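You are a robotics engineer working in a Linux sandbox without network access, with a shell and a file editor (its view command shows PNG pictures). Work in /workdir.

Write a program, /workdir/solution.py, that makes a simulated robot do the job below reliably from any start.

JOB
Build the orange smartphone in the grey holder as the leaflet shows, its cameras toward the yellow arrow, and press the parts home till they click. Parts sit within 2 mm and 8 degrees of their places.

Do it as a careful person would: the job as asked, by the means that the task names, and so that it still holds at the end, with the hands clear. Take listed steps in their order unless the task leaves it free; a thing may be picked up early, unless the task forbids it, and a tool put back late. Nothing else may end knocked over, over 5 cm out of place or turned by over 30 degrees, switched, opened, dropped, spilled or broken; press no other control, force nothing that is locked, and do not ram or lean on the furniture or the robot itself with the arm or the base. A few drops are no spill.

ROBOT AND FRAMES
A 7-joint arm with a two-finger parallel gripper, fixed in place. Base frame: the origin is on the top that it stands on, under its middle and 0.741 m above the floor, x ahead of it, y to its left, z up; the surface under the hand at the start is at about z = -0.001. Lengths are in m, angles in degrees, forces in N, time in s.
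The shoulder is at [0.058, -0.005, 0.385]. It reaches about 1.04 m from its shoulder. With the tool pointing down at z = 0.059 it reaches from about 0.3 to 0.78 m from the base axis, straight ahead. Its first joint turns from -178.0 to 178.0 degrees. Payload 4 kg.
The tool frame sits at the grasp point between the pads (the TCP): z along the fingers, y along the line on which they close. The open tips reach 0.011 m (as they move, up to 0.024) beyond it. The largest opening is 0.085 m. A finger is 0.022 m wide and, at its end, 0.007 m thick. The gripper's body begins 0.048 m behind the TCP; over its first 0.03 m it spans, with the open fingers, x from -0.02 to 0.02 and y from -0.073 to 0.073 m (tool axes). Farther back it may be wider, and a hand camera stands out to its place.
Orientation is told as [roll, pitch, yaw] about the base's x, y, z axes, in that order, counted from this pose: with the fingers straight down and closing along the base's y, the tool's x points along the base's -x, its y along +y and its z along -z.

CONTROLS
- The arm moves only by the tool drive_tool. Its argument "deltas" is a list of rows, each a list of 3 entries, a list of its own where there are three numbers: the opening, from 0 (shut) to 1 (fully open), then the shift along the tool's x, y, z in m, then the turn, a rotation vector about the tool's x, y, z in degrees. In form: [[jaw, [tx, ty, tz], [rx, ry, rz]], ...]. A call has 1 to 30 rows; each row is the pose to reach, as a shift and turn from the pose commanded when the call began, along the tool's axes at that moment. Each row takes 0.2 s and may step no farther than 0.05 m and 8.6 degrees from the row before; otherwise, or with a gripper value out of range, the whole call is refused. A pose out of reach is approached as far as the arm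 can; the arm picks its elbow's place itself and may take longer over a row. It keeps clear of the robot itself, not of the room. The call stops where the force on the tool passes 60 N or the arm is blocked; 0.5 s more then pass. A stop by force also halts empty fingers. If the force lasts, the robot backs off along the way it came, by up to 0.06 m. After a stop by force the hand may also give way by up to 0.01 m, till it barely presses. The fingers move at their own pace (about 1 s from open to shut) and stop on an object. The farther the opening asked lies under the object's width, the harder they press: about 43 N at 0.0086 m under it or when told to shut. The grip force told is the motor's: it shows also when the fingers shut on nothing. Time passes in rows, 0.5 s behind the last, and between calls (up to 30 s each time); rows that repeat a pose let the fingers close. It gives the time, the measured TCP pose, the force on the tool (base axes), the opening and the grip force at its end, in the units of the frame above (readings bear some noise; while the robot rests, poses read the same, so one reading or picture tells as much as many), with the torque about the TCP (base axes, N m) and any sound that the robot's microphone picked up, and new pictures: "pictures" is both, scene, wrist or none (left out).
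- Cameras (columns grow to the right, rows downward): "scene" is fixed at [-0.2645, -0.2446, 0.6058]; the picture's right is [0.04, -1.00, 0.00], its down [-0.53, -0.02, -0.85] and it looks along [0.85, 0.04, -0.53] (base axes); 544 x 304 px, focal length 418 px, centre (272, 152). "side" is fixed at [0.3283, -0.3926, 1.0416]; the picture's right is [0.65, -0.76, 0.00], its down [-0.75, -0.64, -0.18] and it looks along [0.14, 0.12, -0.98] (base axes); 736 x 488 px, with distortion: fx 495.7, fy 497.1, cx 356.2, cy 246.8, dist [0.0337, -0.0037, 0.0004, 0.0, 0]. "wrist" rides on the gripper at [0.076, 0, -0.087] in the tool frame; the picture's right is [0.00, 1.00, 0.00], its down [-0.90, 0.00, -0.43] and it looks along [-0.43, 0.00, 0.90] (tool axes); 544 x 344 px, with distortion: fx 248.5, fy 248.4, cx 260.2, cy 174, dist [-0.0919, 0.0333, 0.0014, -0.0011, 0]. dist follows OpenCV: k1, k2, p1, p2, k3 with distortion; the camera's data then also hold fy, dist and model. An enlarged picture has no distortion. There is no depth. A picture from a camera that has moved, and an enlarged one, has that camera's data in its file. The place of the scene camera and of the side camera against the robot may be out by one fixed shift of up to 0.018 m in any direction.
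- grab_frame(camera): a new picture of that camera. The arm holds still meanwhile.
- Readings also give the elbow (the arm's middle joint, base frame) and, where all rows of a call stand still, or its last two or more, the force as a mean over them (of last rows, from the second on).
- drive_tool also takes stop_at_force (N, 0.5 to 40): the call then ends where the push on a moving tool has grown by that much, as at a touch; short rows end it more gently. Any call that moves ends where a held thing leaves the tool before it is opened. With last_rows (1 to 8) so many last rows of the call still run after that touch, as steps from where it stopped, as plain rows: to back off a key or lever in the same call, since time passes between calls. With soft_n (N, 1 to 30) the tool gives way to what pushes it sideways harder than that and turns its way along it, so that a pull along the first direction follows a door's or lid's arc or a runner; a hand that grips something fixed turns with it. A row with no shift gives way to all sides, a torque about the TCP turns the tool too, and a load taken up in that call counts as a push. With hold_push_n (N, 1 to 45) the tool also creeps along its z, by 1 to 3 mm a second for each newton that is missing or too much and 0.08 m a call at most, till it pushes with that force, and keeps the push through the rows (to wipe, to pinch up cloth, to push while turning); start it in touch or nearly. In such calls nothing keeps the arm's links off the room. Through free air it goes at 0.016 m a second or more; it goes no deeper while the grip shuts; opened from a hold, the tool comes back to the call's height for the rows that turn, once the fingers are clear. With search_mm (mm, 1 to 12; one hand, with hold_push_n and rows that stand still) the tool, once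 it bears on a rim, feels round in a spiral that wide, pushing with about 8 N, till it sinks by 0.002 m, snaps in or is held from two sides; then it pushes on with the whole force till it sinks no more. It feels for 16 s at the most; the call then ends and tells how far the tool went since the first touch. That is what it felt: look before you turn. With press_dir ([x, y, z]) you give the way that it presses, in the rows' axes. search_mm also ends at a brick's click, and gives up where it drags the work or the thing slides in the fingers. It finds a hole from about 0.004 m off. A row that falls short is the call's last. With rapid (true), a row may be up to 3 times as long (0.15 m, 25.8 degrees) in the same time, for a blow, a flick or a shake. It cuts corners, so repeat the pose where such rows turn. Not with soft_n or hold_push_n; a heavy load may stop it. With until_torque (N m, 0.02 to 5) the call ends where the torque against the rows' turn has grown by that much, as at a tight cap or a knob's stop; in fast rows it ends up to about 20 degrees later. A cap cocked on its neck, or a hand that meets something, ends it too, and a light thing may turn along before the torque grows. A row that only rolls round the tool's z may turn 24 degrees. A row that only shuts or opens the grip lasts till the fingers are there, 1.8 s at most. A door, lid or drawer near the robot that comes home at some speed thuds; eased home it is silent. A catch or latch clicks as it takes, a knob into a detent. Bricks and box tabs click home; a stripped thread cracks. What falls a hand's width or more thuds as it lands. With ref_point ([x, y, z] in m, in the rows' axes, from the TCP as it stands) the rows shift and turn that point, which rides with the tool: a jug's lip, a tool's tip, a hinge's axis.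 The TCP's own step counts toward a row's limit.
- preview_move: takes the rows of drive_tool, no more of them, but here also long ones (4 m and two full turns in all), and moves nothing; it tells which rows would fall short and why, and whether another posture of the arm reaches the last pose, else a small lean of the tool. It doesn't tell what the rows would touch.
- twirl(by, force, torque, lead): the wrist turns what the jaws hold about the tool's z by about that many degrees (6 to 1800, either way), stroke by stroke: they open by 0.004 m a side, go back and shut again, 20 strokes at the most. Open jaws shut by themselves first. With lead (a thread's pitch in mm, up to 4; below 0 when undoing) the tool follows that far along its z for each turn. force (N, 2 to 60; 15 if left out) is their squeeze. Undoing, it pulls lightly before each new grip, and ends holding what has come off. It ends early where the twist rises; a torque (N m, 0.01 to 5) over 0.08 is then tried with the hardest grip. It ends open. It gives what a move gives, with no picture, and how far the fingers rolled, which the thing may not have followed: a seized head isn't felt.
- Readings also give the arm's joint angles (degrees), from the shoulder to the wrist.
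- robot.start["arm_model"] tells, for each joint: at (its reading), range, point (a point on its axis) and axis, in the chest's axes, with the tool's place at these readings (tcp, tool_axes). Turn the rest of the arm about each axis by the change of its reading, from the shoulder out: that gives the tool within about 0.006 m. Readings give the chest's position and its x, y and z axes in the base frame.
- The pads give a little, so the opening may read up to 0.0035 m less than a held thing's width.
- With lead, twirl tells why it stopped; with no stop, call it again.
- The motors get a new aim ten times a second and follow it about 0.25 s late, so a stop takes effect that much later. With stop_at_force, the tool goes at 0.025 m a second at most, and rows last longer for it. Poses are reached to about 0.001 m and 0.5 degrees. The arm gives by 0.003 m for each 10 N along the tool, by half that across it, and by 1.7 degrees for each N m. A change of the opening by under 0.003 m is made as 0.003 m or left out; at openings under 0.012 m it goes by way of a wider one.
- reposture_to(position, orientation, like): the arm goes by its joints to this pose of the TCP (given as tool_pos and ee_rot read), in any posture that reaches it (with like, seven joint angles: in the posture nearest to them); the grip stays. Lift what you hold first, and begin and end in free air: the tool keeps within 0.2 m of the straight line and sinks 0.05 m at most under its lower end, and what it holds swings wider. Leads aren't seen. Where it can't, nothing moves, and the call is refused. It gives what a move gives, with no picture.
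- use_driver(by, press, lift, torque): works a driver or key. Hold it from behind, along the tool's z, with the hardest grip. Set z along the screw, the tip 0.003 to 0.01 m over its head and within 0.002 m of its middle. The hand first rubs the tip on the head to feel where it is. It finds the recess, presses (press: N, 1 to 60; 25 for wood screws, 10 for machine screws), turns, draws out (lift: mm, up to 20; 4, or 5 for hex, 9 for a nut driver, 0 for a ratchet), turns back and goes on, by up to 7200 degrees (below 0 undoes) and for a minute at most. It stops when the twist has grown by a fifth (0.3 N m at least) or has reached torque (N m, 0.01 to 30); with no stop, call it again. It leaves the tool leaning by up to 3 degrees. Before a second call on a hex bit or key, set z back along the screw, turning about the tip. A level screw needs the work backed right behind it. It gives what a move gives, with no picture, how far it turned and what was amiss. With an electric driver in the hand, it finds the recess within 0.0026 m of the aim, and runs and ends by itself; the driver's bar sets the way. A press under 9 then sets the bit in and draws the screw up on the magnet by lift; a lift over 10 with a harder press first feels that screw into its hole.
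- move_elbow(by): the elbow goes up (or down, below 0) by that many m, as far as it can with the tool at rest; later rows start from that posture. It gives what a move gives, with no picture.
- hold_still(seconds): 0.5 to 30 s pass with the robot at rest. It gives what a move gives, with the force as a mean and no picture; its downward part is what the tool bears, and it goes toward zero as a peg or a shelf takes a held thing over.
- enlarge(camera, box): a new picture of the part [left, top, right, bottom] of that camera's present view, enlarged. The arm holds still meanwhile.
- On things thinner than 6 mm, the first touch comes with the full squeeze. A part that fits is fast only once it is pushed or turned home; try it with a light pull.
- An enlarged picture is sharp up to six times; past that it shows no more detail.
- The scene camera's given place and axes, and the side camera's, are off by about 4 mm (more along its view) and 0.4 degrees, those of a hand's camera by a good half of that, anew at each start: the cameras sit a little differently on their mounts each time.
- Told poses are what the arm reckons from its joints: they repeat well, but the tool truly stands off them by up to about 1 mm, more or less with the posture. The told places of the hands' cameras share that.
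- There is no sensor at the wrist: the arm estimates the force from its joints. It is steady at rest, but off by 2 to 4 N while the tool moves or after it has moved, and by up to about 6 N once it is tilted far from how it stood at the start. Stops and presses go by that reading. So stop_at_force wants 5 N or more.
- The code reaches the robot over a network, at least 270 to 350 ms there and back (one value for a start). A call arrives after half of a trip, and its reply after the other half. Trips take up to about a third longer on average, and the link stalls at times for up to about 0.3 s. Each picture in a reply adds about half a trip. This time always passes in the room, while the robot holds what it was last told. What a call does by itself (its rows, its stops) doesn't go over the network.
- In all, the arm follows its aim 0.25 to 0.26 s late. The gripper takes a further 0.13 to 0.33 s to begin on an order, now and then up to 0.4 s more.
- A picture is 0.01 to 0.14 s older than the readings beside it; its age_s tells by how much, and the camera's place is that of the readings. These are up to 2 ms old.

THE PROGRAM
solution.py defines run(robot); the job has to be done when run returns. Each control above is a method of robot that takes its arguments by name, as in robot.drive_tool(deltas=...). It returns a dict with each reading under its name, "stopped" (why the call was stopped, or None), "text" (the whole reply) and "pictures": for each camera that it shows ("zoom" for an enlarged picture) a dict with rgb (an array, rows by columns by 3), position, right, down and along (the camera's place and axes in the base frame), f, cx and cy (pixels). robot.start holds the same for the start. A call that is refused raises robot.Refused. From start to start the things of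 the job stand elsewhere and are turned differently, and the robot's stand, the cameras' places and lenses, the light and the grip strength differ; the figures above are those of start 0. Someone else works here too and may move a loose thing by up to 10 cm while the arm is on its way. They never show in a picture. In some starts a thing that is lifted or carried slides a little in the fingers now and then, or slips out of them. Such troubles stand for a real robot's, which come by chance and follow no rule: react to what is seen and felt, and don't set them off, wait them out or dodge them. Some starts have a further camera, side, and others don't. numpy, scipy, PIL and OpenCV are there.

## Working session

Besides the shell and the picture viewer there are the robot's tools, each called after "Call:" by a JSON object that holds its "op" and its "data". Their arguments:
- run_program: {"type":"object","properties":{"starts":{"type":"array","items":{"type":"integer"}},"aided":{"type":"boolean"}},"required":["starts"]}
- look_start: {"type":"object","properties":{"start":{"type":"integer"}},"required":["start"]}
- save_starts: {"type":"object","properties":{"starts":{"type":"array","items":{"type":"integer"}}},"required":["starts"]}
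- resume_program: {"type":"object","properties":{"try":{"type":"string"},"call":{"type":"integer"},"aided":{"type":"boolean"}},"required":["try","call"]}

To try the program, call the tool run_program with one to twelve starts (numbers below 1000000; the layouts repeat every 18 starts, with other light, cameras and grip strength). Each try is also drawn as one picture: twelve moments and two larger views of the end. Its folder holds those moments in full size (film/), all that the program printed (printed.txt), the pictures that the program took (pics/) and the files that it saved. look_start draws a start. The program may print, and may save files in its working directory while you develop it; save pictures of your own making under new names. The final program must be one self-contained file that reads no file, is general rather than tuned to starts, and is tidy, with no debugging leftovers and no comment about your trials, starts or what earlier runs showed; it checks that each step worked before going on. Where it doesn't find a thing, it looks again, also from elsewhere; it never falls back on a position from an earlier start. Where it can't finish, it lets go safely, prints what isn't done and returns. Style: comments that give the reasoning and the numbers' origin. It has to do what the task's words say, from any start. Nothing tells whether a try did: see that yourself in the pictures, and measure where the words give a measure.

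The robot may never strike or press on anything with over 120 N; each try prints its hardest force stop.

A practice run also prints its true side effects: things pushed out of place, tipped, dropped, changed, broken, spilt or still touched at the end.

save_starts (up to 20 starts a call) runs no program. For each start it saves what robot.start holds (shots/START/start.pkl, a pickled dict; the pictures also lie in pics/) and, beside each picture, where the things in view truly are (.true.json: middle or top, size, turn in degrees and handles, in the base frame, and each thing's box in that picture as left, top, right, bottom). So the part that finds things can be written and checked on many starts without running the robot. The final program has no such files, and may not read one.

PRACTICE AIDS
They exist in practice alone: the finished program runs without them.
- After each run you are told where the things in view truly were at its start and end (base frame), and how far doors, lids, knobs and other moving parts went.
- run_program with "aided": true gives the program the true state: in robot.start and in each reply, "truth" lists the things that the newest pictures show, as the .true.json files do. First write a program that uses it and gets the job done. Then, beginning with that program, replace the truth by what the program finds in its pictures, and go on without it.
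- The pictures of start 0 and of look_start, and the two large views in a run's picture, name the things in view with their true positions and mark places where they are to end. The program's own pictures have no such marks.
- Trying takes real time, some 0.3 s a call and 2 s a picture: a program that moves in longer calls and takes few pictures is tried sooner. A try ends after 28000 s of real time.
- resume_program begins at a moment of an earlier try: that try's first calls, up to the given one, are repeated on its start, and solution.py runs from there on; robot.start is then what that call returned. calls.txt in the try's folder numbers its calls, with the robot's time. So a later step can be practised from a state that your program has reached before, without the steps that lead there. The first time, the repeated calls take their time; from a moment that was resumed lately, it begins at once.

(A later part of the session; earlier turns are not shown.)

```bash
cd /workdir && cat src/2_kit.py
```

```text
# ------------------------------------------------------------------- the kit
# Sizes, patterns and colours are measured on enlarged pictures of the kit. A model's
# origin is the middle of its underside; +y is the end that goes toward the arrow.

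STEEL, WHITE, BLACK, SLATE = (150, 150, 148), (185, 185, 180), (45, 45, 48), (100, 103, 112)
GOLD, COPPER, RED, ORANGE = (175, 138, 48), (170, 98, 52), (165, 45, 42), (195, 72, 42)
GREEN, BLUE, LENS = (45, 108, 62), (40, 62, 120), (45, 55, 105)


@dataclass
class Face:
    """A level rounded rectangle of one colour.

    Where a wall has the colour of the face above it, the edge that shows is the wall's
    foot. `near` and `far` give that height for the sides toward and away from the camera.
    """
    colour: tuple
    w: float
    h: float
    z: float
    r: float = 0.0
    x: float = 0.0
    y: float = 0.0
    near: float = None
    far: float = None
    exact: bool = True  # whether the outline is true to the thing

    def depth(self, points):
        """How far points lie inside the outline (negative outside)."""
        d = abs(points[..., :2] - (self.x, self.y)) - (self.w / 2 - self.r, self.h / 2 - self.r)
        return self.r - norm(np.maximum(d, 0), axis=-1) - np.minimum(d.max(-1), 0)

    def outline(self, step):
        """Rows of x, y, outward normal, near height and far height along the outline."""
        a, b, rows = self.w / 2 - self.r, self.h / 2 - self.r, []

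        def spread(half):
            n = int(np.ceil(2 * half / step)) if half > 0.35 else 0
            return ((np.arange(n) + 0.5) * 2 / max(n, 1) - 1) * half

        for s in (1, -1):
            rows += [(u, s * self.h / 2, 0, s) for u in spread(a)]
            rows += [(s * self.w / 2, u, s, 0) for u in spread(b)]
        if self.r > 1.2 or not rows:
            n = 4 * int(np.ceil(2 * self.r / step))
            for t in (np.arange(n) + 0.5) * 2 * np.pi / n:
                c, s = np.cos(t), np.sin(t)
                rows.append((np.sign(c) * a + self.r * c, np.sign(s) * b + self.r * s, c, s))
        heights = [self.z if z is None else z for z in (self.near, self.far)]
        return np.array([(x + self.x, y + self.y, nx, ny, *heights) for x, y, nx, ny in rows])


def disc(colour, d, z, **more):
    return Face(colour, d, d, z, d / 2, **more)


def grid(colour, w, h, z, xs, ys, **more):
    return [Face(colour, w, h, z, x=x, y=y, **more) for x in xs for y in ys]


class Model:
    """How a thing looks from above: faces painted one over the other."""

    def __init__(self, name, height, folds, faces, rim=True, behind=None):
        self.name, self.faces, self.height = name, faces, height
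        self.folds = folds  # it looks the same after 1/folds of a turn; 0 if it is round
        self.size = np.array([2 * max(abs(f.x) + f.w / 2 for f in faces),
                              2 * max(abs(f.y) + f.h / 2 for f in faces)])
        self.colours = np.array([f.colour for f in faces] + [behind or BLACK], float)
        outlines = [f.outline(np.sqrt(self.size.prod()) / 40 + 0.4) for f in faces if f.exact]
        edges = np.vstack(outlines)
        inner, outer = (self.face_at(edges[:, :2] + s * edges[:, 2:4]) for s in (-0.1, 0.1))
        step = self.colours[outer] - self.colours[inner]
        keep = np.where(outer < 0, rim, step.any(1))
        # The colour step across an edge is known, except at the rim, where anything may lie behind.
        # Metal brightens and darkens with the light, so of a small step only the change of hue counts.
        step -= step.mean(1, keepdims=True) * (abs(step.mean(1, keepdims=True)) < 40)
        known = ((outer >= 0) | bool(behind)) & (norm(step, axis=1) > 10)
        step *= (known / np.maximum(norm(step, axis=1), 1))[:, None]
        self.edges, self.steps = edges[keep], step[keep]
        self.widths = np.repeat([min(f.w, f.h) for f in faces if f.exact], [len(o) for o in outlines])[keep]
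        # Points away from all edges, with the face that each lies on, for comparing colours.
        points = (np.random.default_rng(0).random((300, 2)) - 0.5) * self.size
        index, clear = self.face_at(points), np.min([abs(f.depth(points)) for f in faces], 0)
        keep = (index >= 0) & (clear > 0.2 + self.size.min() / 100)
        self.patches = np.c_[points, np.array([f.z for f in faces])[index]][keep], index[keep]

    @functools.lru_cache(maxsize=None)
    def blurred(self, blur):
        """The colours at the patches when details are smeared over `blur` mm."""
        points, own = self.patches
        index = self.face_at(points[:, None, :2] + blur * np.random.default_rng(0).normal(size=(24, 2)))
        return self.colours[np.where(index < 0, own[:, None], index)].mean(1)

    def overturned(self):
        """The plain shapes that a fallen part may show: on its back and, if it is stout, on a side."""
        body, (w, h), t = self.faces[0], self.size, self.height
        folds = 2 if self.folds == 1 else self.folds
        return [Model(self.name, t, folds, [Face(body.colour, w, h, t - 0.3, body.r)])] + [
            Model(self.name, high, 2, [Face(body.colour, long - 0.6, t, high - 0.4)])
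            for long, high in {(w, h), (h, w)} if high < 6 * t]

    def face_at(self, points):
        index = np.full(points.shape[:-1], -1)
        for k, face in enumerate(self.faces):
            index[face.depth(points) > 0] = k
        return index

    def corners(self, margin=0.0):
        x, y = self.size / 2 + margin
        return np.array(list(itertools.product((-x, x), (-y, y), (0, self.height))))

    def box(self, T, margin=0.0):
        corners = self.corners(margin)
        return T, corners[0], corners[-1]


FLOOR, RIM = 2.4, 3.8  # heights of the frame's pocket floors and of the walls between them

JACK = Model("headphone jack", 4.2, 2, [
    Face(GREEN, 7, 14, 4.0, 0.8), *grid(GOLD, 1.5, 2.2, 4.2, (-2, 2), (-4, 0, 4))])
EARPIECE = Model("earpiece", 3.4, 2, [Face(STEEL, 15, 9, 3.1, 0.8), Face(BLACK, 12, 6, 3.4, 1.5)])
FRONT_CAMERA = Model("front camera", 4.0, 4, [
    Face(GOLD, 9, 9, 3.7, 0.8), disc(BLACK, 6.4, 4), disc(LENS, 1.4, 4)])
REAR_CAMERA = Model("rear camera", 5.0, 4, [
    Face(STEEL, 12, 12, 4.6, 0.8), disc(BLACK, 9.4, 5), disc(LENS, 2, 5)])
MOTOR = Model("vibration motor", 3.4, 0, [disc(STEEL, 10, 3.1), disc(RED, 8, 3.4)])
CARD_READER = Model("memory card reader", 3.2, 2, [
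    Face(STEEL, 11, 14, 2.9, 0.8), *grid(GOLD, 0.8, 8, 3.2, np.arange(-3.5, 4, 1.4), (0,))])
SIM_READER = Model("sim reader", 3.2, 2, [
    Face(STEEL, 11, 24, 2.9, 0.8), *grid(BLACK, 2, 4, 3.2, (-2.4, 2.4), (-7, 0, 7))])
SPEAKER = Model("loudspeaker", 4.2, 2, [
    Face(BLACK, 19, 15, 3.9, 1.5, near=0.5), Face(SLATE, 14, 10, 4.2, 2)])
PORT_BOARD = Model("charging port board", 4.2, 1, [
    Face(GREEN, 28, 15, 1.5, 1, near=0.8), Face(STEEL, 8.8, 7, 4.2, 0.8, 2.6, -4, exact=False),
    Face(BLACK, 8, 3.4, 2.6, 0, -8, 3.7, near=1.6),
    *[Face(STEEL, 0.8, 1.5, 1.6, x=x, y=y) for x, y in ((-2.67, 5.5), (4.9, 5.25), (-9.87, -1.15))],
    *[Face(STEEL, 1.5, 0.8, 1.6, x=x, y=y) for x, y in ((5.33, 3.52), (-9.24, 0.52), (-6.97, -5.69), (-5.67, 0))]])
MAIN_BOARD = Model("main board", 2.6, 1, [
    Face(BLUE, 50, 22, 2.6, 1), Face(WHITE, 3.8, 13.2, 2.6, x=21.6),
    Face(GOLD, 14.55, 16.55, 1.6, 0.8, 11, near=2.6), Face(BLUE, 12.5, 14.5, 1.6, 0.5, 11),
    Face(GOLD, 24.55, 16.55, 1.6, 0.8, -10.5, near=2.6), Face(BLUE, 22.5, 14.5, 1.6, 0.5, -10.5),
    Face(BLACK, 8, 9, 1.6, x=11), Face(BLACK, 11, 11, 1.6, x=-13), Face(BLACK, 5, 7, 1.6, x=-3.5, y=2)])
SMALL_SHIELD = Model("small shield", 2.8, 2, [
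    Face(COPPER, 14, 16, 2.5, 0.6), *grid(BLACK, 1, 1, 2.8, (-3.5, 3.5), (-4, 0, 4), r=0.5)])
LARGE_SHIELD = Model("large shield", 2.8, 2, [
    Face(STEEL, 24, 16, 2.5, 0.6), *grid(BLACK, 1, 1, 2.8, (-6, 6), (-4, 0, 4), r=0.5)])
BATTERY = Model("battery", 4.6, 1, [
    Face(BLACK, 40, 57, 4.2, 1.5, near=0.5), Face(WHITE, 38, 49, 4.6, 0.5, y=-3),
    Face(COPPER, 38, 5.6, 4.6, y=24.9)])
WIDE_BRACKET = Model("wide bracket", 4.8, 2, [Face(BLACK, 53.2, 21, 4.6, near=3.8), Face(SLATE, 40, 14, 4.8)])
NARROW_BRACKET = Model("narrow bracket", 4.2, 2, [
    Face(WHITE, 52.6, 14, 4.0), *grid(GOLD, 40, 1.4, 4.2, (0,), (-3, 3))])
COVER = Model("orange cover", 7.8, 1, [
    Face(ORANGE, 59, 126, 7.8, 8, near=0), disc(GOLD, 8, 6.8, y=26),
    disc(BLACK, 10, 6.8, x=-18, y=51)], behind=SLATE)  # all else is less orange
SENSOR = Model("fingerprint sensor", 2.8, 0, [disc(STEEL, 12, 2.5), disc(WHITE, 10, 2.8)])
GLASS = Model("camera glass", 2.8, 4, [
    Face(STEEL, 15, 15, 2.5, 1.5), Face(BLACK, 13, 13, 2.8, 1), disc(LENS, 7, 2.8)])

# The middles of the frame's pockets, which are 0.3 mm wider all round than their parts.
POCKETS = {JACK: (22, 50), EARPIECE: (-2, 53), FRONT_CAMERA: (12, 53), REAR_CAMERA: (-18, 51),
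           MOTOR: (21, -32), CARD_READER: (21, -16), SIM_READER: (21, 6), SPEAKER: (15, -50),
           PORT_BOARD: (-10.5, -50), MAIN_BOARD: (0, 31.5), BATTERY: (-6.5, -10.5)}
FRAME = Model("frame", RIM, 1, [
    Face(STEEL, 59, 126, FLOOR, 8), Face(BLACK, 56.4, 123.4, RIM, 6.7, near=FLOOR),
    *[Face(STEEL, *(part.size + 0.6), FLOOR, 0 if part.folds else 5.3, x, y, near=RIM)
      for part, (x, y) in POCKETS.items()]], rim=False)  # its shiny rim shows several edges

# The holder's bed carries the frame. The arrow is drawn as a disc inside its triangle.
PLATE, BED = 10.2, 24.0
SCREW_HEADS = grid(WHITE, 7.6, 7.6, PLATE + 1, (-42.5, 42.5), (-79, 79), r=3.8)
HOLDER = Model("holder", BED, 1, [
    Face(SLATE, 101, 174, PLATE, 6, near=0), Face(BLACK, 45, 134, BED, near=PLATE),
    *grid(BLACK, 67, 16, BED + 3, (0,), (-59, 59), near=PLATE), *SCREW_HEADS,
    disc(GOLD, 13, BED, y=75, exact=False)])
HOLDER_BOXES = [((-50.5, -87, 0), (50.5, 87, PLATE + 1)), ((-22.5, -67, 0), (22.5, 87, BED))] + [
    ((x - 5.5, y - 8, 0), (x + 5.5, y + 8, BED + 3.9)) for x in (-28, 28) for y in (-59, 59)]

# The sides of the two shut fingers as the wrist camera sees them, with the slit between the pads.
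FINGERS = Model("fingers", 0, 2, [Face(SLATE, 11.2, 33.8, 0), Face(BLACK, 1.6, 33.8, 0)])


@dataclass(eq=False)
class Step:
    """A part, what it goes onto, and its seat there."""
    part: Model
    base: Model
    seat: np.ndarray
    proud: float = 0.0  # how far a catch holds it above its seat until it is pressed; 0 if it drops in
    mouth: float = RIM - FLOOR  # the height above the seat from which walls guide it
    entry: tuple = (0, 0, 4.5)  # where it comes in from


def pocket(part, proud=0.0, **more):
    return Step(part, FRAME, level(*POCKETS[part], FLOOR), proud, **more)


# The leaflet's steps 2 to 12, one to a line. Within a line, the order leaves room for the fingers.
STEPS = [
    Step(FRAME, HOLDER, level(z=BED), mouth=6.0),
    pocket(JACK), pocket(EARPIECE),
    pocket(FRONT_CAMERA, 1.4), pocket(REAR_CAMERA, 1.4),
    pocket(MOTOR), pocket(CARD_READER), pocket(SIM_READER),
    pocket(SPEAKER), pocket(PORT_BOARD, 1.4),
    pocket(MAIN_BOARD, 1.4, entry=(0, -1.4, 0)),  # from above it would catch the jack, 0.5 mm away
    Step(LARGE_SHIELD, MAIN_BOARD, level(-10.5, 0, 1.8), 1.2), Step(SMALL_SHIELD, MAIN_BOARD, level(11, 0, 1.8), 1.2),
    pocket(BATTERY, 1.4),
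    Step(WIDE_BRACKET, FRAME, level(0, 31.5, RIM), 1.2), Step(NARROW_BRACKET, FRAME, level(0, -50, RIM), 1.2),
    Step(COVER, FRAME, level(z=FLOOR), 1.4, mouth=7.0),
    Step(SENSOR, COVER, level(0, 26, 6.8), 1.0), Step(GLASS, COVER, level(-18, 51, 6.8), 1.0)]
```

```bash
cd /workdir && cat src/3_vision.py src/4_arm.py
```

```text
# -------------------------------------------------------------------- vision


def told_pose(picture):
    T = pose(np.array(picture["position"]) * 1000)
    T[:3, :3] = Rotation.from_matrix(np.transpose([picture[k] for k in ("right", "down", "along")])).as_matrix()
    return T


class View:
    """An undistorted picture, its camera's pose, and boxes (pose, low, high) that hide things in it."""

    def __init__(self, picture, T=None, boxes=()):
        rgb, self.f = np.ascontiguousarray(picture["rgb"]), picture["f"]
        self.centre = np.array([picture["cx"], picture["cy"]]) - 0.5
        if picture.get("dist") is not None:
            K = np.array([[self.f, 0, self.centre[0]], [0, self.f, self.centre[1]], [0, 0, 1]])
            lens = K.copy()
            lens[1, 1] = picture.get("fy", self.f)
            rgb = cv2.undistort(rgb, lens, np.array(picture["dist"], float), None, K)
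        self.rgb = cv2.GaussianBlur(rgb.astype(np.float32), (0, 0), 0.7)
        self.shape = np.array(rgb.shape[1::-1])
        self.T = told_pose(picture) if T is None else T
        self.boxes = list(boxes)

    def pixels(self, points):
        q = (points - self.T[:3, 3]) @ self.T[:3, :3]
        return self.centre + self.f * q[..., :2] / np.maximum(q[..., 2:], 1)

    def sample(self, pixels):
        return cv2.remap(self.rgb, np.clip(pixels, -9, 9999).astype(np.float32), None, cv2.INTER_CUBIC,
                         borderMode=cv2.BORDER_REPLICATE)

    def ground(self, pixel, z):
        """Where a pixel's ray meets the height z."""
        ray = self.T[:3, :3] @ np.append((pixel - self.centre) / self.f, 1)
        return self.T[:3, 3] + ray * (z - self.T[2, 3]) / min(ray[2], -0.2)

    def grain(self, point):
        """The size of a pixel at a point."""
        return max((point - self.T[:3, 3]) @ self.T[:3, 2], 1) / self.f

    def shows(self, points):
        pixels = self.pixels(points)
        seen = ((pixels > 3) & (pixels < self.shape - 4)).all(-1)
        for T, low, high in self.boxes:
            eye = carry(inv(T), self.T[:3, 3])
            ray = carry(inv(T), points) - eye + 1e-9
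            a, b = (low - eye) / ray, (high - eye) / ray
            enter, leave = np.minimum(a, b).max(-1), np.maximum(a, b).min(-1)
            seen &= (enter > leave) | (enter > 1) | (leave < 0)
        return seen


def edges_of(model, T, eye):
    """The model's edge points and normals, in its own axes, as they show from `eye`."""
    e = model.edges
    toward = ((carry(inv(T), eye)[:2] - e[:, :2]) * e[:, 2:4]).sum(1) > 0
    return np.c_[e[:, :2], np.where(toward, e[:, 4], e[:, 5])], np.c_[e[:, 2:4], np.zeros(len(e))]


class Match:
    """The picture's edges within `reach` pixels of where a model at T would have them."""

    def __init__(self, view, model, T, reach):
        points, normals = edges_of(model, T, view.T[:3, 3])
        seen = view.shows(carry(T, points)) & (model.widths > 3 * view.grain(T[:3, 3]))
        self.count, self.points, self.across = seen.sum(), points[seen], np.zeros((0, 2))
        self.found = self.weight = np.zeros(0)
        known, side = model.steps[seen].any(1), np.argmax(np.c_[normals, -normals][seen], 1)
        # Many things have a like outline, so the pattern inside has to agree as well; if there is none, every side.
        self.kinds = (known, ~known) if len(model.faces) > 1 else [side == k for k in set(side)]
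        if not self.count:
            return
        normals, steps = normals[seen], model.steps[seen]
        at = view.pixels(carry(T, self.points))
        along = view.pixels(carry(T, self.points + 0.1 * np.cross(normals, (0, 0, 1)))) - at
        along /= norm(along, axis=1)[:, None]
        across = along[:, ::-1] * (1, -1)
        outward = view.pixels(carry(T, self.points + 0.1 * normals)) - at
        self.across = across * np.sign((outward * across).sum(1))[:, None]
        s = np.arange(-reach - 1.5, reach + 1.6, 0.5)
        line = at[:, None] + s[:, None] * self.across[:, None]
        profile = sum(view.sample(line + k * along[:, None]) for k in (-1.2, 0, 1.2)) / 3
        slope, s = profile[:, 4:] - profile[:, :-4], s[3:-3]
        power = np.where(known[:, None], (slope * steps[:, None]).sum(2), norm(slope, axis=2))
        before, here, after = power[:, :-2], power[:, 1:-1], power[:, 2:]
        peaks = np.where((here >= before) & (here >= after) & (here > 6), here, 0)  # grain stays under 6
        best = np.arange(self.count), np.argmax(np.sqrt(peaks) * np.exp(-0.5 * (s / reach) ** 2), 1)
        a, b, c = before[best], here[best], after[best]
        offset = s[best[1]] + np.clip(0.25 * (a - c) / np.minimum(a - 2 * b + c, -1e-6), -0.25, 0.25)
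        self.found = (at * self.across).sum(1) + offset
        # Rims are bevelled and catch the light, so printed edges count for more.
        self.weight = (peaks[best] > 0) * np.where(known, 1.0, 0.25)

    def misses(self, view, T):
        return (view.pixels(carry(T, self.points)) * self.across).sum(1) - self.found


def adjust(sights, spread, reaches):
    """Robust least squares on edges.

    sights(x) lists (view, model, pose) for the unknowns x, which lie within about `spread`
    of zero. Returns x and, for each sight, the share of its visible edges that agree.
    """
    x, stiffness = np.zeros(len(spread)), 1 / np.square(spread)
    for reach in reaches:
        matches = [Match(*sight, reach) for sight in sights(x)]

        def misses(values):
            return np.concatenate([m.misses(view, T) for m, (view, _, T) in zip(matches, sights(values))])

        r, weight = misses(x), np.concatenate([m.weight for m in matches])
        J = np.stack([(misses(x + e) - r) * 1e3 for e in 1e-3 * np.eye(len(x))], 1)
        d = np.zeros(len(x))
        for k in range(6):
            w = weight / (1 + ((r + J @ d) / max(0.7, reach / (1 + k))) ** 2) ** 2 / 0.4 ** 2
            d = -np.linalg.solve((J.T * w) @ J + np.diag(stiffness), (J.T * w) @ r + stiffness * x)
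        x += d
    shares = []
    for m, (view, _, T) in zip(matches, sights(x)):
        slack = 1 + np.where(m.weight < 1, 0.2, 0.03) / view.grain(T[:3, 3])
        agree = (m.weight > 0) & (abs(m.misses(view, T)) < slack)
        worst = sorted(agree[kind].mean() for kind in m.kinds if kind.sum() >= 4)[:2]
        shares.append(np.sqrt(worst[0] * worst[-1]) if worst else 0.0)
    return x, shares


def fit(model, views, T, spread, off=0.8):
    """Refines a pose that is right to about `off` mm; returns it and the least share of agreeing edges."""
    def sights(x):
        moved = T @ pose(x[:3], x[3:6])
        # Each further picture's told place is good to 0.15 mm against the first one's.
        shifts = np.vstack([np.zeros(3), x[6:].reshape(-1, 3)])
        return [(view, model, pose(shift) @ moved) for view, shift in zip(views, shifts)]

    reach = np.clip(off / min(view.grain(T[:3, 3]) for view in views), 3, 24)
    x, shares = adjust(sights, [*spread] + [0.15] * (3 * len(views) - 3), np.geomspace(reach, 2, 4))
    return T @ pose(x[:3], x[3:6]), min(shares)


def hue(rgb):
    """Colour without brightness, and brightness, both on a log scale."""
    logs = np.log(np.maximum(rgb, 0) + 15)
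    return logs - logs.mean(-1, keepdims=True), logs.mean(-1)


def likeness(view, model, T):
    """How well the colours inside the outline agree with the model's, from 0 to 1."""
    points, index = model.patches
    points = carry(T, points)
    seen = view.shows(points)
    if seen.mean() < 0.25:
        return 0.0
    index = index[seen]
    tint, light = hue(view.sample(view.pixels(points[seen])[None])[0])
    tint0, light0 = hue(model.blurred(round(1.2 * view.grain(T[:3, 3]), 1))[seen])
    weight = 1 / np.sqrt(np.bincount(index)[index])
    gain = np.clip(np.average(light - light0, weights=weight), -0.7, 0.6)  # from deep shade to glare
    miss = (norm(tint - tint0, axis=1) / (0.25 + 0.3 * norm(tint0, axis=1))) ** 4 + ((light - light0 - gain) / 0.55) ** 4
    return np.average(1 / (1 + miss), weights=weight)


@dataclass
class Sighting:
    score: float
    T: np.ndarray


def edge_directions(view, points, cell):
    """The picture laid onto a grid of points, as the doubled direction of its edges."""
    over = int(np.clip(round(cell / view.grain(points.mean((0, 1)))), 1, 3))
    flat = view.sample(cv2.resize(view.pixels(points), None, fx=over, fy=over))
    flat = cv2.resize(flat, points.shape[1::-1], interpolation=cv2.INTER_AREA)
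    flat = cv2.GaussianBlur(np.log(np.maximum(flat, 0) + 25), (0, 0), 0.6)
    gx, gy = (cv2.Sobel(flat, -1, *order, scale=1 / 8) for order in ((1, 0), (0, 1)))
    xx, yy, xy = (gx * gx).sum(2), (gy * gy).sum(2), (gx * gy).sum(2)
    return (np.dstack([xx - yy, 2 * xy]) * (view.shows(points) / (xx + yy + 0.06 ** 2))[..., None]).astype(np.float32)


def spot(view, model, guess, radius, swing=180.0, spread=(2, 2, 0.5, 0.1, 0.1, 5)):
    """Sightings of a model within `radius` and `swing` of a guess, in the guess's plane, best first.

    Edge directions propose places whatever lies behind; fitted edges and colours then score them.
    A wide search is made on a coarse grid first.
    """
    eye, top, coarse = view.T[:3, 3], np.median(model.edges[:, 5]), radius > 30
    size = np.sqrt(model.size.prod())
    cell = max(size / 30 + 0.4 if coarse else size / 45, 0.25, 0.8 * view.grain(guess[:3, 3]))
    half = int(norm(model.size) / 2 / cell) + 3
    n = int(radius / cell) + half
    ticks = np.arange(-n, n + 1) * cell
    points = carry(guess, np.dstack([*np.meshgrid(ticks, ticks), np.full((len(ticks),) * 2, top)]))
    field = edge_directions(view, points, cell)
    swing = min(swing, 180 / model.folds) if model.folds else 0
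    yaws = np.linspace(-swing, swing, 2 * int(np.radians(swing) * half / 1.7 + 1) + 1) if swing > 3 else [0]
    scores = []
    for yaw in yaws:
        turn = level(yaw=yaw)
        edge, normal = (carry(turn, v[model.widths > 2 * cell]) for v in edges_of(model, guess @ turn, eye))
        ray = carry(inv(guess), eye) - edge
        edge = edge + ray * (top - edge[:, 2:]) / ray[:, 2:]
        column, row = np.clip(np.round(edge[:, :2] / cell).astype(int) + half, 0, 2 * half).T
        pattern = np.zeros((2 * half + 1, 2 * half + 1, 2), np.float32)
        np.add.at(pattern, (row, column), np.c_[normal[:, 0] ** 2 - normal[:, 1] ** 2, 2 * normal[:, 0] * normal[:, 1]])
        scores.append(cv2.matchTemplate(field, pattern / len(edge), cv2.TM_CCORR))
    scores = np.array(scores)
    best, ranked = scores.max(0), []
    peaks = np.argwhere((best > 0.15) & (best == cv2.dilate(best, np.ones((5, 5)))))
    for r, c in sorted(peaks, key=lambda peak: -best[tuple(peak)])[:25]:
        # Edges hardly tell a thing from itself turned end for end; its colours do.
        for reverse in (0, 180) if swing == 180 else (0,):
            T = guess @ level(ticks[c + half], ticks[r + half], 0, yaws[scores[:, r, c].argmax()] + reverse)
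            ranked.append(Sighting(best[r, c] * likeness(view, model, T), T))
    sightings = []
    for candidate in sorted(ranked, key=lambda s: -s.score)[:3]:
        if candidate.score > 0.08 and coarse:
            sightings += spot(view, model, candidate.T, min(3 * cell, 30), 8, spread)[:1]
        elif candidate.score > 0.08 and not any(s.score > 0.9 for s in sightings):
            T, share = fit(model, [view], candidate.T, spread, 2 * cell)
            sightings.append(Sighting(share * likeness(view, model, T), T))
    return sorted(sightings, key=lambda s: -s.score)



# ------------------------------------------------------------------- the arm

OPEN, PAD = 85.0, 11.0  # the widest opening, and half a finger's width
GIVE = 2.3  # N for each mm that the hand is sent on past a touch


def fingertip(opening):
    """How far the tips reach beyond the TCP; they swing on links 57.5 mm long, and give when pressed together."""
    return np.sqrt(57.5 ** 2 - (opening / 2 - 5.5) ** 2) - 33.4 - 0.3 * (opening < 1)


def line(A, B, step=40.0, turn=8.0):
    """Poses from A (left out) to B, one for each row."""
    shift, turning = B[:3, 3] - A[:3, 3], turn_of(inv(A) @ B)
    n = int(max(norm(shift) / step, norm(turning) / turn)) + 1
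    return [pose(shift * k / n) @ A @ pose(turn=turning * k / n) for k in range(1, n + 1)]


def raised(T, by):
    return level(z=by) @ T


class Arm:
    """Moves the tool and takes pictures with the wrist camera."""

    def __init__(self, robot):
        self.robot, self.jaw, self.clicks = robot, OPEN, 0
        start = robot.start
        self.read(start)
        self.lens = start["pictures"]["wrist"]
        self.mount = inv(self.T) @ told_pose(self.lens)
        joints = (np.array(start["arm_model"]["point"]) @ start["chest axes"] + start["chest position"]) * 1000
        self.shoulder = np.append(joints[0, :2], joints[1, 2])
        upper, fore, self.hand = norm(np.diff([joints[1], joints[3], joints[5], self.T[:3, 3]], axis=0), axis=1)
        # The wrist's distance from the shoulder with the elbow almost folded, and almost straight.
        bends = np.radians([start["arm_model"]["range"][3][1] - 1, 16])
        self.spans = np.sqrt(upper ** 2 + fore ** 2 + 2 * upper * fore * np.cos(bends))

    def read(self, reply):
        self.T = pose(np.array(reply["tool_pos"]) * 1000)
        self.T[:3, :3] = Rotation.from_euler("xyz", reply["ee_rot"], degrees=True).as_matrix() @ DOWN[:3, :3]
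        self.opening, self.stopped = reply["opening"] * 1000, reply["stopped"]
        self.joints, self.force = np.array(reply["joint angles"]), np.array(reply["contact_force"])
        self.clicks += any(sound in str(reply.get("heard")) for sound in ("snap", "click"))

    def command(self, control, may_stop=False, **arguments):
        try:
            self.read(getattr(self.robot, control)(**arguments))
        except self.robot.Refused as refusal:
            raise Trouble(f"the robot refused: {refusal}") from refusal
        if self.stopped and not may_stop:
            raise Trouble(f"the arm {self.stopped}")

    def holds(self):
        return self.opening > self.jaw + 1.2

    def wrist(self, T):
        return carry(T, (0, 0, -self.hand)) - self.shoulder

    def heading(self, T):
        """The yaw at which the last joint is in the middle of its range (the camera faces outward)."""
        x, y, _ = self.wrist(T)
        return np.degrees(np.arctan2(y, x)) + 180

    def twist(self, T):
        return wrap(yaw_of(T) - self.heading(T))

    def leeway(self, T):
        """How far a pose is within reach."""
        span = norm(self.wrist(T))
        return min(span - self.spans[0], self.spans[1] - span)

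    def within_reach(self, T):
        wrist = self.wrist(T)
        radius = np.clip(norm(wrist[:2]), *np.sqrt(np.maximum(self.spans ** 2 - wrist[2] ** 2, 0)))
        return level(*wrist[:2] * (radius / norm(wrist[:2]) - 1)) @ T

    def upright(self, x, y, z, twist=0.0):
        return level(x, y, z, self.heading(level(x, y) @ DOWN) + twist) @ DOWN

    def drive(self, poses, rest=3, **options):
        """Rows count from the measured pose, so that a call that fell short does not mislead the next.

        The arm lags behind its aim, so the last pose is held for `rest` more rows before it is read.
        """
        steps = [inv(self.T) @ T for T in poses + poses[-1:] * rest]
        rows = [[self.jaw / OPEN, (S[:3, 3] / 1000).tolist(), turn_of(S).tolist()] for S in steps]
        self.command("drive_tool", bool(options), deltas=rows, **options)

    def is_at(self, T, slack):
        miss = inv(self.T) @ T
        return norm(miss[:3, 3]) < slack and norm(turn_of(miss)) < slack / 2

    def follow(self, poses):
        """Drives along a path through free air; returns whether the arm kept to it."""
        for k in range(0, len(poses), 25):
            path = [self.T] + line(self.T, poses[k], 48, 8.5) + poses[k + 1:k + 25]
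            self.drive(path[1:])
            if norm(self.force) > 13:  # twice what the estimate may be off by
                back = path[np.argmin([norm((T - self.T)[:3, 3]) for T in path[1:]])::-1][:4]
                self.drive(line(self.T, back[0]) + back[1:])
                raise Trouble("the hand met something")
            if not self.is_at(path[-1], 12):
                return False
        return True

    def move(self, T, step=40.0):
        for _ in range(3):
            self.follow(line(self.T, T, step))
            if self.is_at(T, 2.5):
                return
        raise Trouble("the arm does not get to its aim")

    def rise(self, by):
        self.drive(line(self.T, raised(self.T, by), 10))

    def grip(self, opening):
        self.jaw = float(np.clip(opening, 0, OPEN))
        self.drive([self.T], rest=0)

    def travel(self, goal, height):
        """Goes up, across at `height` and down to the goal, turning the way that the last joint allows."""
        A, B = (self.within_reach(raised(T, max(height - T[2, 3], 0))) for T in (self.T, goal))
        wound = self.joints[4] + self.joints[6]
        twist = wound + wrap(self.twist(A) - wound)
        turning = self.heading(B) - self.heading(A) + self.twist(B) - twist
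        leans = [turn_of(level(yaw=-yaw_of(T)) @ T @ DOWN) for T in (A, B)]
        n = int(max(norm(B[:3, 3] - A[:3, 3]) / 30, (abs(turning) + norm(leans[1] - leans[0])) / 8)) + 1
        across = [self.within_reach(level(*A[:3, 3] * (1 - t) + B[:3, 3] * t, yaw_of(A) + turning * t)
                                    @ pose(turn=leans[0] * (1 - t) + leans[1] * t) @ DOWN)
                  for t in np.linspace(0, 1, n + 1)]
        path = [T for ends in zip([self.T, A] + across, [A] + across) for T in line(*ends, turn=8.4)]
        # The elbow and the wrist drift round over many moves; they are put back while the hand is empty.
        if not self.follow(path) or not self.holds() and (abs(self.joints[2]) > 40 or abs(self.joints[4]) > 100):
            self.reposture(self.within_reach(raised(B, 50)))
        if not self.is_at(goal, 2.5):
            self.move(goal)

    def reposture(self, T):
        if self.T[2, 3] < T[2, 3] - 5:
            self.follow(line(self.T, self.within_reach(raised(self.T, T[2, 3] - self.T[2, 3]))))
        angles = Rotation.from_matrix((T @ DOWN)[:3, :3]).as_euler("xyz", degrees=True)
        self.command("reposture_to", position=(T[:3, 3] / 1000).tolist(), orientation=angles.tolist(),
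                     like=[180 - self.heading(T), 45, 0, 95, 0, 40, self.twist(T)])

    def jog(self, goal, points, slack, entry=(0, 0, 0)):
        """One try at bringing points that ride with the tool within `slack` (x, y, z) of their goal.

        The arm ignores steps under a millimetre, and after a larger one it lands some 0.25 mm long
        or short. So it backs out along `entry`, steps to and fro along each axis that is still off,
        and comes back. Returns whether it had to.
        """
        here = carry(self.T, points)
        misses = carry(goal, points) - here
        move, middle = misses.mean(0), here.mean(0)
        off = abs(move) > slack
        askew = (abs(misses - move) > np.maximum(slack, 0.2)).any()
        if not (askew or off.any()):
            return False
        move *= off * np.where(abs(move) > 0.9, 1, 0.7)  # small misses are partly chance
        there = pose(middle + move, askew * 0.8 * turn_of(goal @ inv(self.T))) @ pose(-middle) @ self.T
        if askew or off[:2].any():
            outside = pose(entry) @ there
            aside = pose(1.6 * off) @ outside @ level(yaw=1.2 * askew)
            path = [outside] * bool(np.any(entry)) + line(pose(entry) @ self.T, aside) + [aside, outside, outside]
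        else:
            path = [raised(there, 1.6)] * 2
        self.drive(path + [there])
        return True

    def settle(self, goal, points, slack, entry=(0, 0, 0)):
        for k in range(12):
            if not self.jog(goal, points, np.multiply(slack, 1 + k / 10), entry):
                return

    def touch(self, depth, force=6.0):
        """Sinks slowly until something bears; returns whether it did."""
        self.drive(line(self.T, raised(self.T, -depth), max(1.0, depth / 29)), rest=0, stop_at_force=force)
        return bool(self.stopped)

    def fingers(self):
        """Boxes round the pads, their backs and their links."""
        half, tip, boxes = self.opening / 2, fingertip(self.opening), []
        for T in (self.T, self.T @ level(yaw=180)):
            boxes += [(T, np.array([-12, half - 0.2, tip - 40]), np.array([12, half + 8, tip + 0.5])),
                      (T, np.array([-9, half + 6, tip - 40]), np.array([9, half + 17, tip - 4])),
                      (T, np.array([-20, max(half - 6, min(half, 9)), -80]), np.array([20, half + 50, tip - 38]))]
        return boxes

    def look(self, points=None):
        """A picture of the given points, as large as it gets, or of the whole view."""
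        camera, size = self.T @ self.mount, np.array(self.lens["rgb"].shape[1::-1])
        low, high = np.zeros(2), size
        if points is not None:
            q = carry(inv(camera), points)
            pixels = (self.lens["cx"], self.lens["cy"]) + self.lens["f"] * q[:, :2] / np.maximum(q[:, 2:], 1)
            low, high = np.clip([pixels.min(0), pixels.max(0)], 0, size)
        extent = size * max(((high - low) / size).max(), 1 / 6)
        corner = np.clip((low + high - extent) / 2, 0, size - extent)
        reply = self.robot.enlarge(camera="wrist", box=[int(v) for v in (*corner, *(corner + extent))])
        return View(reply["pictures"]["zoom"], camera, self.fingers())
```

```bash
cd /workdir && cat src/5_bench.py
```

```text
# ----------------------------------------------------------------- the bench

MAT, STAND = 3.8, 7.0  # a mat's thickness, and the height of the stands that carry the parts on it
SURVEY = 310.0  # the TCP's height for looking round, above the leaflets
CARRY = 75.0  # the TCP's height above the table on the way, clear of the finished phone
TILE = 130.0  # so much of the table shows the smallest part well enough in one picture
FLAT = (2, 2, 0.01, 0.1, 0.1, 5)  # how far off the pose of a level thing at a known height may be
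# Points on the outside of the hand and its camera, in the tool's axes.
HULL = np.array([(105, 0, -95), (80, 25, -85), (80, -25, -85), (-40, 0, -90), (45, 0, -150), (-45, 0, -150)]
                + [(0, side * y, z) for side in (1, -1) for y, z in ((45, -20), (70, -55), (45, -150))])


class Bench:
    """Finds things, and keeps track of where they are and where there is room."""

    def __init__(self, robot, arm):
        self.robot, self.arm = robot, arm
        self.at = {}  # the latest pose of each thing that has been seen
        self.shapes = {}  # the shapes shown by parts that do not lie face up
        self.stands = []  # boxes round the empty stands
        self.missed = []  # (thing, pose) where a closer look did not find it
        self.overviews = []  # (wide view, where it shows bare table, where it shows table or mat)
        self.table = 0.0

    def find_holder(self):
        """The fixed cameras suggest where the holder is and the hand's camera confirms it."""
        def suggestions():
            for camera in sorted(set(self.robot.start["pictures"]) - {"wrist"}):
                view = View(self.robot.grab_frame(camera=camera)["pictures"][camera])
                yield from (s.T for s in spot(view, HOLDER, level(450, 0, self.table), 850)[:2] if s.score > 0.3)
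            for bearing, distance in itertools.product((0, -40, 40, -80, 80), (400, 650)):
                yield level(yaw=bearing) @ level(distance, 0, self.table)

        for guess in suggestions():
            self.oversee(guess[:3, 3])
            for sighting in spot(self.overviews[-1][0], HOLDER, guess, 250, spread=(5, 5, 10, 0.1, 0.1, 5)):
                if sighting.score > 0.5:
                    self.at[HOLDER], self.table = flattened(sighting.T), sighting.T[2, 3]
                    return
        raise Trouble("the holder is not in sight")

    def oversee(self, point):
        """Takes a wide view from high above a point, or from as near to that as the arm gets."""
        arm = self.arm
        out = point[:2] - arm.shoulder[:2]
        place = arm.shoulder[:2] + out * np.clip(norm(out), 300, 670) / norm(out)
        arm.jaw = 0
        arm.travel(arm.upright(*place, SURVEY, np.copysign(90, arm.joints[6])), SURVEY)
        view = arm.look()
        # The table is the commonest colour with little red in it; the mats have still less.
        tint = hue(cv2.blur(view.rgb, (3, 3)))[0]
        cool = tint[(tint[..., 0] < -0.1) & (tint[..., 1] > tint[..., 2] + 0.08)]
        table = np.median(cool, axis=0) if len(cool) else np.array([-0.3, 0.2, 0.1])
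        bare = norm(tint - table, axis=2) < 0.11
        low = cv2.morphologyEx((bare | (tint[..., 0] < table[0])).astype(np.uint8), cv2.MORPH_OPEN, np.ones((5, 5)))
        self.overviews.append((view, cv2.medianBlur(bare.astype(np.uint8), 3), binary_fill_holes(low)))

    def survey(self, wanted, near, enough):
        """Looks over the table round the holder, outward from `near`, until each wanted part scores `enough`.

        `wanted` gives the shapes to look for, for each part.
        """
        tiles = carry(self.at[HOLDER], [(x * TILE, y * TILE, 0) for x in range(-2, 4) for y in (-1, 0, 1)])
        tiles = [near] + [t for t in tiles if norm(t[:2] - near[:2]) > 30]
        best = dict.fromkeys(sorted(wanted, key=lambda part: -part.size.prod()), 0.45)
        half = TILE / 2 + 12 + 0.7 * min(part.size.max() for part in wanted)
        while tiles and min(best.values()) < enough:
            # The hand stays where it is for as long as that gives a good view of some tile.
            offsets = abs(carry(inv(self.arm.T), tiles))
            handy = (offsets[:, 0] < 55) & (offsets[:, 1] < 210) & (self.arm.T[2, 3] > SURVEY - 10)
            k = np.argmin(norm(tiles - near, axis=1) - 1000 * handy)
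            tile = tiles.pop(k)
            if not handy[k]:
                self.oversee(tile)
            guess = level(*tile[:2], self.table + 6, yaw_of(self.arm.T))
            view = self.arm.look(carry(guess, [(x, y, 0) for x in (-half, half) for y in (-half, half)]))
            for part, shape in [(part, shape) for part in best if best[part] < enough for shape in wanted[part]]:
                for sighting in spot(view, shape, guess, half + 15, spread=(4, 4, 4, 0.1, 0.1, 5)):
                    T = flattened(sighting.T)
                    score = sighting.score * view.shows(carry(T, shape.patches[0])).mean() * self.credit(part, T)
                    if score > best[part]:
                        best[part], self.at[part], self.shapes[part] = score, T, shape

    def credit(self, part, T):
        """A sighting counts less off the table (on a leaflet), on another thing, and where it misled before."""
        on_table = self.seen_against(T[None, :3, 3], 1).max() > 0
        return on_table * 0.7 ** (np.isfinite(self.overlap(T[None, :3, 3], part))
                                  + sum(p is part and apart(T, was) < 5 for p, was in self.missed))

    def search(self, part):
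        last = [T for p, T in self.missed if p is part] or [self.at[HOLDER]]
        self.survey({part: [part] + part.overturned}, last[-1][:3, 3], 0.72)
        if part not in self.at:
            raise Trouble(f"the {part.name} is not in sight")

    def shape(self, part):
        return self.shapes.get(part, part)

    def lose(self, part, T):
        self.at.pop(part, None)
        self.missed.append((part, T))

    def examine(self, part):
        """Measures a loose part from close by, however it lies and whatever it lies on; returns the view."""
        T = self.at[part]
        view = self.arm.look(carry(T, part.corners(16)))
        middle = view.pixels(T[:3, 3])
        heights = {3 * round(z / 3) for z in (T[2, 3], self.table + MAT / 2, self.table + MAT + STAND)}
        guesses = [pose(view.ground(middle, z) - T[:3, 3]) @ T for z in heights]
        best = Sighting(0.5, None)
        for shape in [part] + part.overturned:
            for guess in guesses:
                for sighting in spot(view, shape, guess, 16, spread=(6, 6, 6, 8, 8, 5)):
                    # A plain shape also fits the outline of the part face up, so it has to fit much better.
                    if sighting.score - 0.2 * (shape is not part) > best.score:
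                        best, self.shapes[part] = Sighting(sighting.score - 0.2 * (shape is not part), sighting.T), shape
            if shape is part and best.score > 0.65:
                break
        if best.T is None:
            self.lose(part, T)
            raise Trouble(f"the {part.name} is not where it was")
        # The tilt of a small thing is uncertain: it counts only if it lifts a corner noticeably.
        T, shape = best.T, self.shapes[part]
        if np.ptp(carry(T, shape.corners())[::2, 2]) < 1.5 or tilt_of(T) < 1.5 or shape is not part:
            T = flattened(fit(shape, [view], flattened(T), (3, 3, 3, 0.1, 0.1, 3))[0])
        self.at[part] = T if shape.folds else T @ level(yaw=yaw_of(self.at[HOLDER]) - yaw_of(T))
        return view

    def overlap(self, points, but):
        """How far points would have to rise to be clear of all things but one; -inf if none is under them."""
        boxes = self.stands + [(self.at[HOLDER], low, high) for low, high in HOLDER_BOXES] + [
            self.shape(thing).box(T, 0.3) for thing, T in self.at.items() if thing not in (HOLDER, but)]
        depths, span = [-np.inf], norm(np.ptp(points, axis=0)) + 110
        for T, low, high in boxes:
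            if norm(T[:2, 3] - points[0, :2]) < span:
                q = carry(inv(T), points)
                depths += list(high[2] - q[((q[:, :2] > low[:2]) & (q[:, :2] < high[:2])).all(1), 2])
        return max(depths)

    def seen_against(self, points, layer):
        """For each wide view, 1 where it shows a point against that layer, -1 against anything else, 0 if not at all."""
        votes = []
        for view, *layers in self.overviews:
            column, row = np.moveaxis(np.clip(view.pixels(points), 0, view.shape - 1).round().astype(int), -1, 0)
            votes.append(view.shows(points) * (2 * layers[layer][row, column].astype(int) - 1))
        return np.array(votes)

    def doubts(self, T):
        """How many points of the hand would be where the camera has not seen through to the table."""
        return (self.seen_against(carry(T, HULL), 1).max(0) < 1).sum()

    def free_places(self, radius):
        """Places round the holder with that much bare table round them."""
        holder = self.at[HOLDER]
        places = carry(holder, [(x, y, 0) for x in range(-300, 401, 20) for y in range(-300, 141, 20)])
        around = np.array([(x, y, 0) for x in np.linspace(-1, 1, 11) for y in np.linspace(-1, 1, 11) if x * x + y * y <= 1])
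        bare = (self.seen_against(places[:, None] + radius * around, 0).sum(0) > 0).all(1)
        for thing, T in self.at.items():
            bare &= (abs(carry(inv(T), places)[:, :2]) > thing.size / 2 + radius).any(1)
        return places[bare]
```

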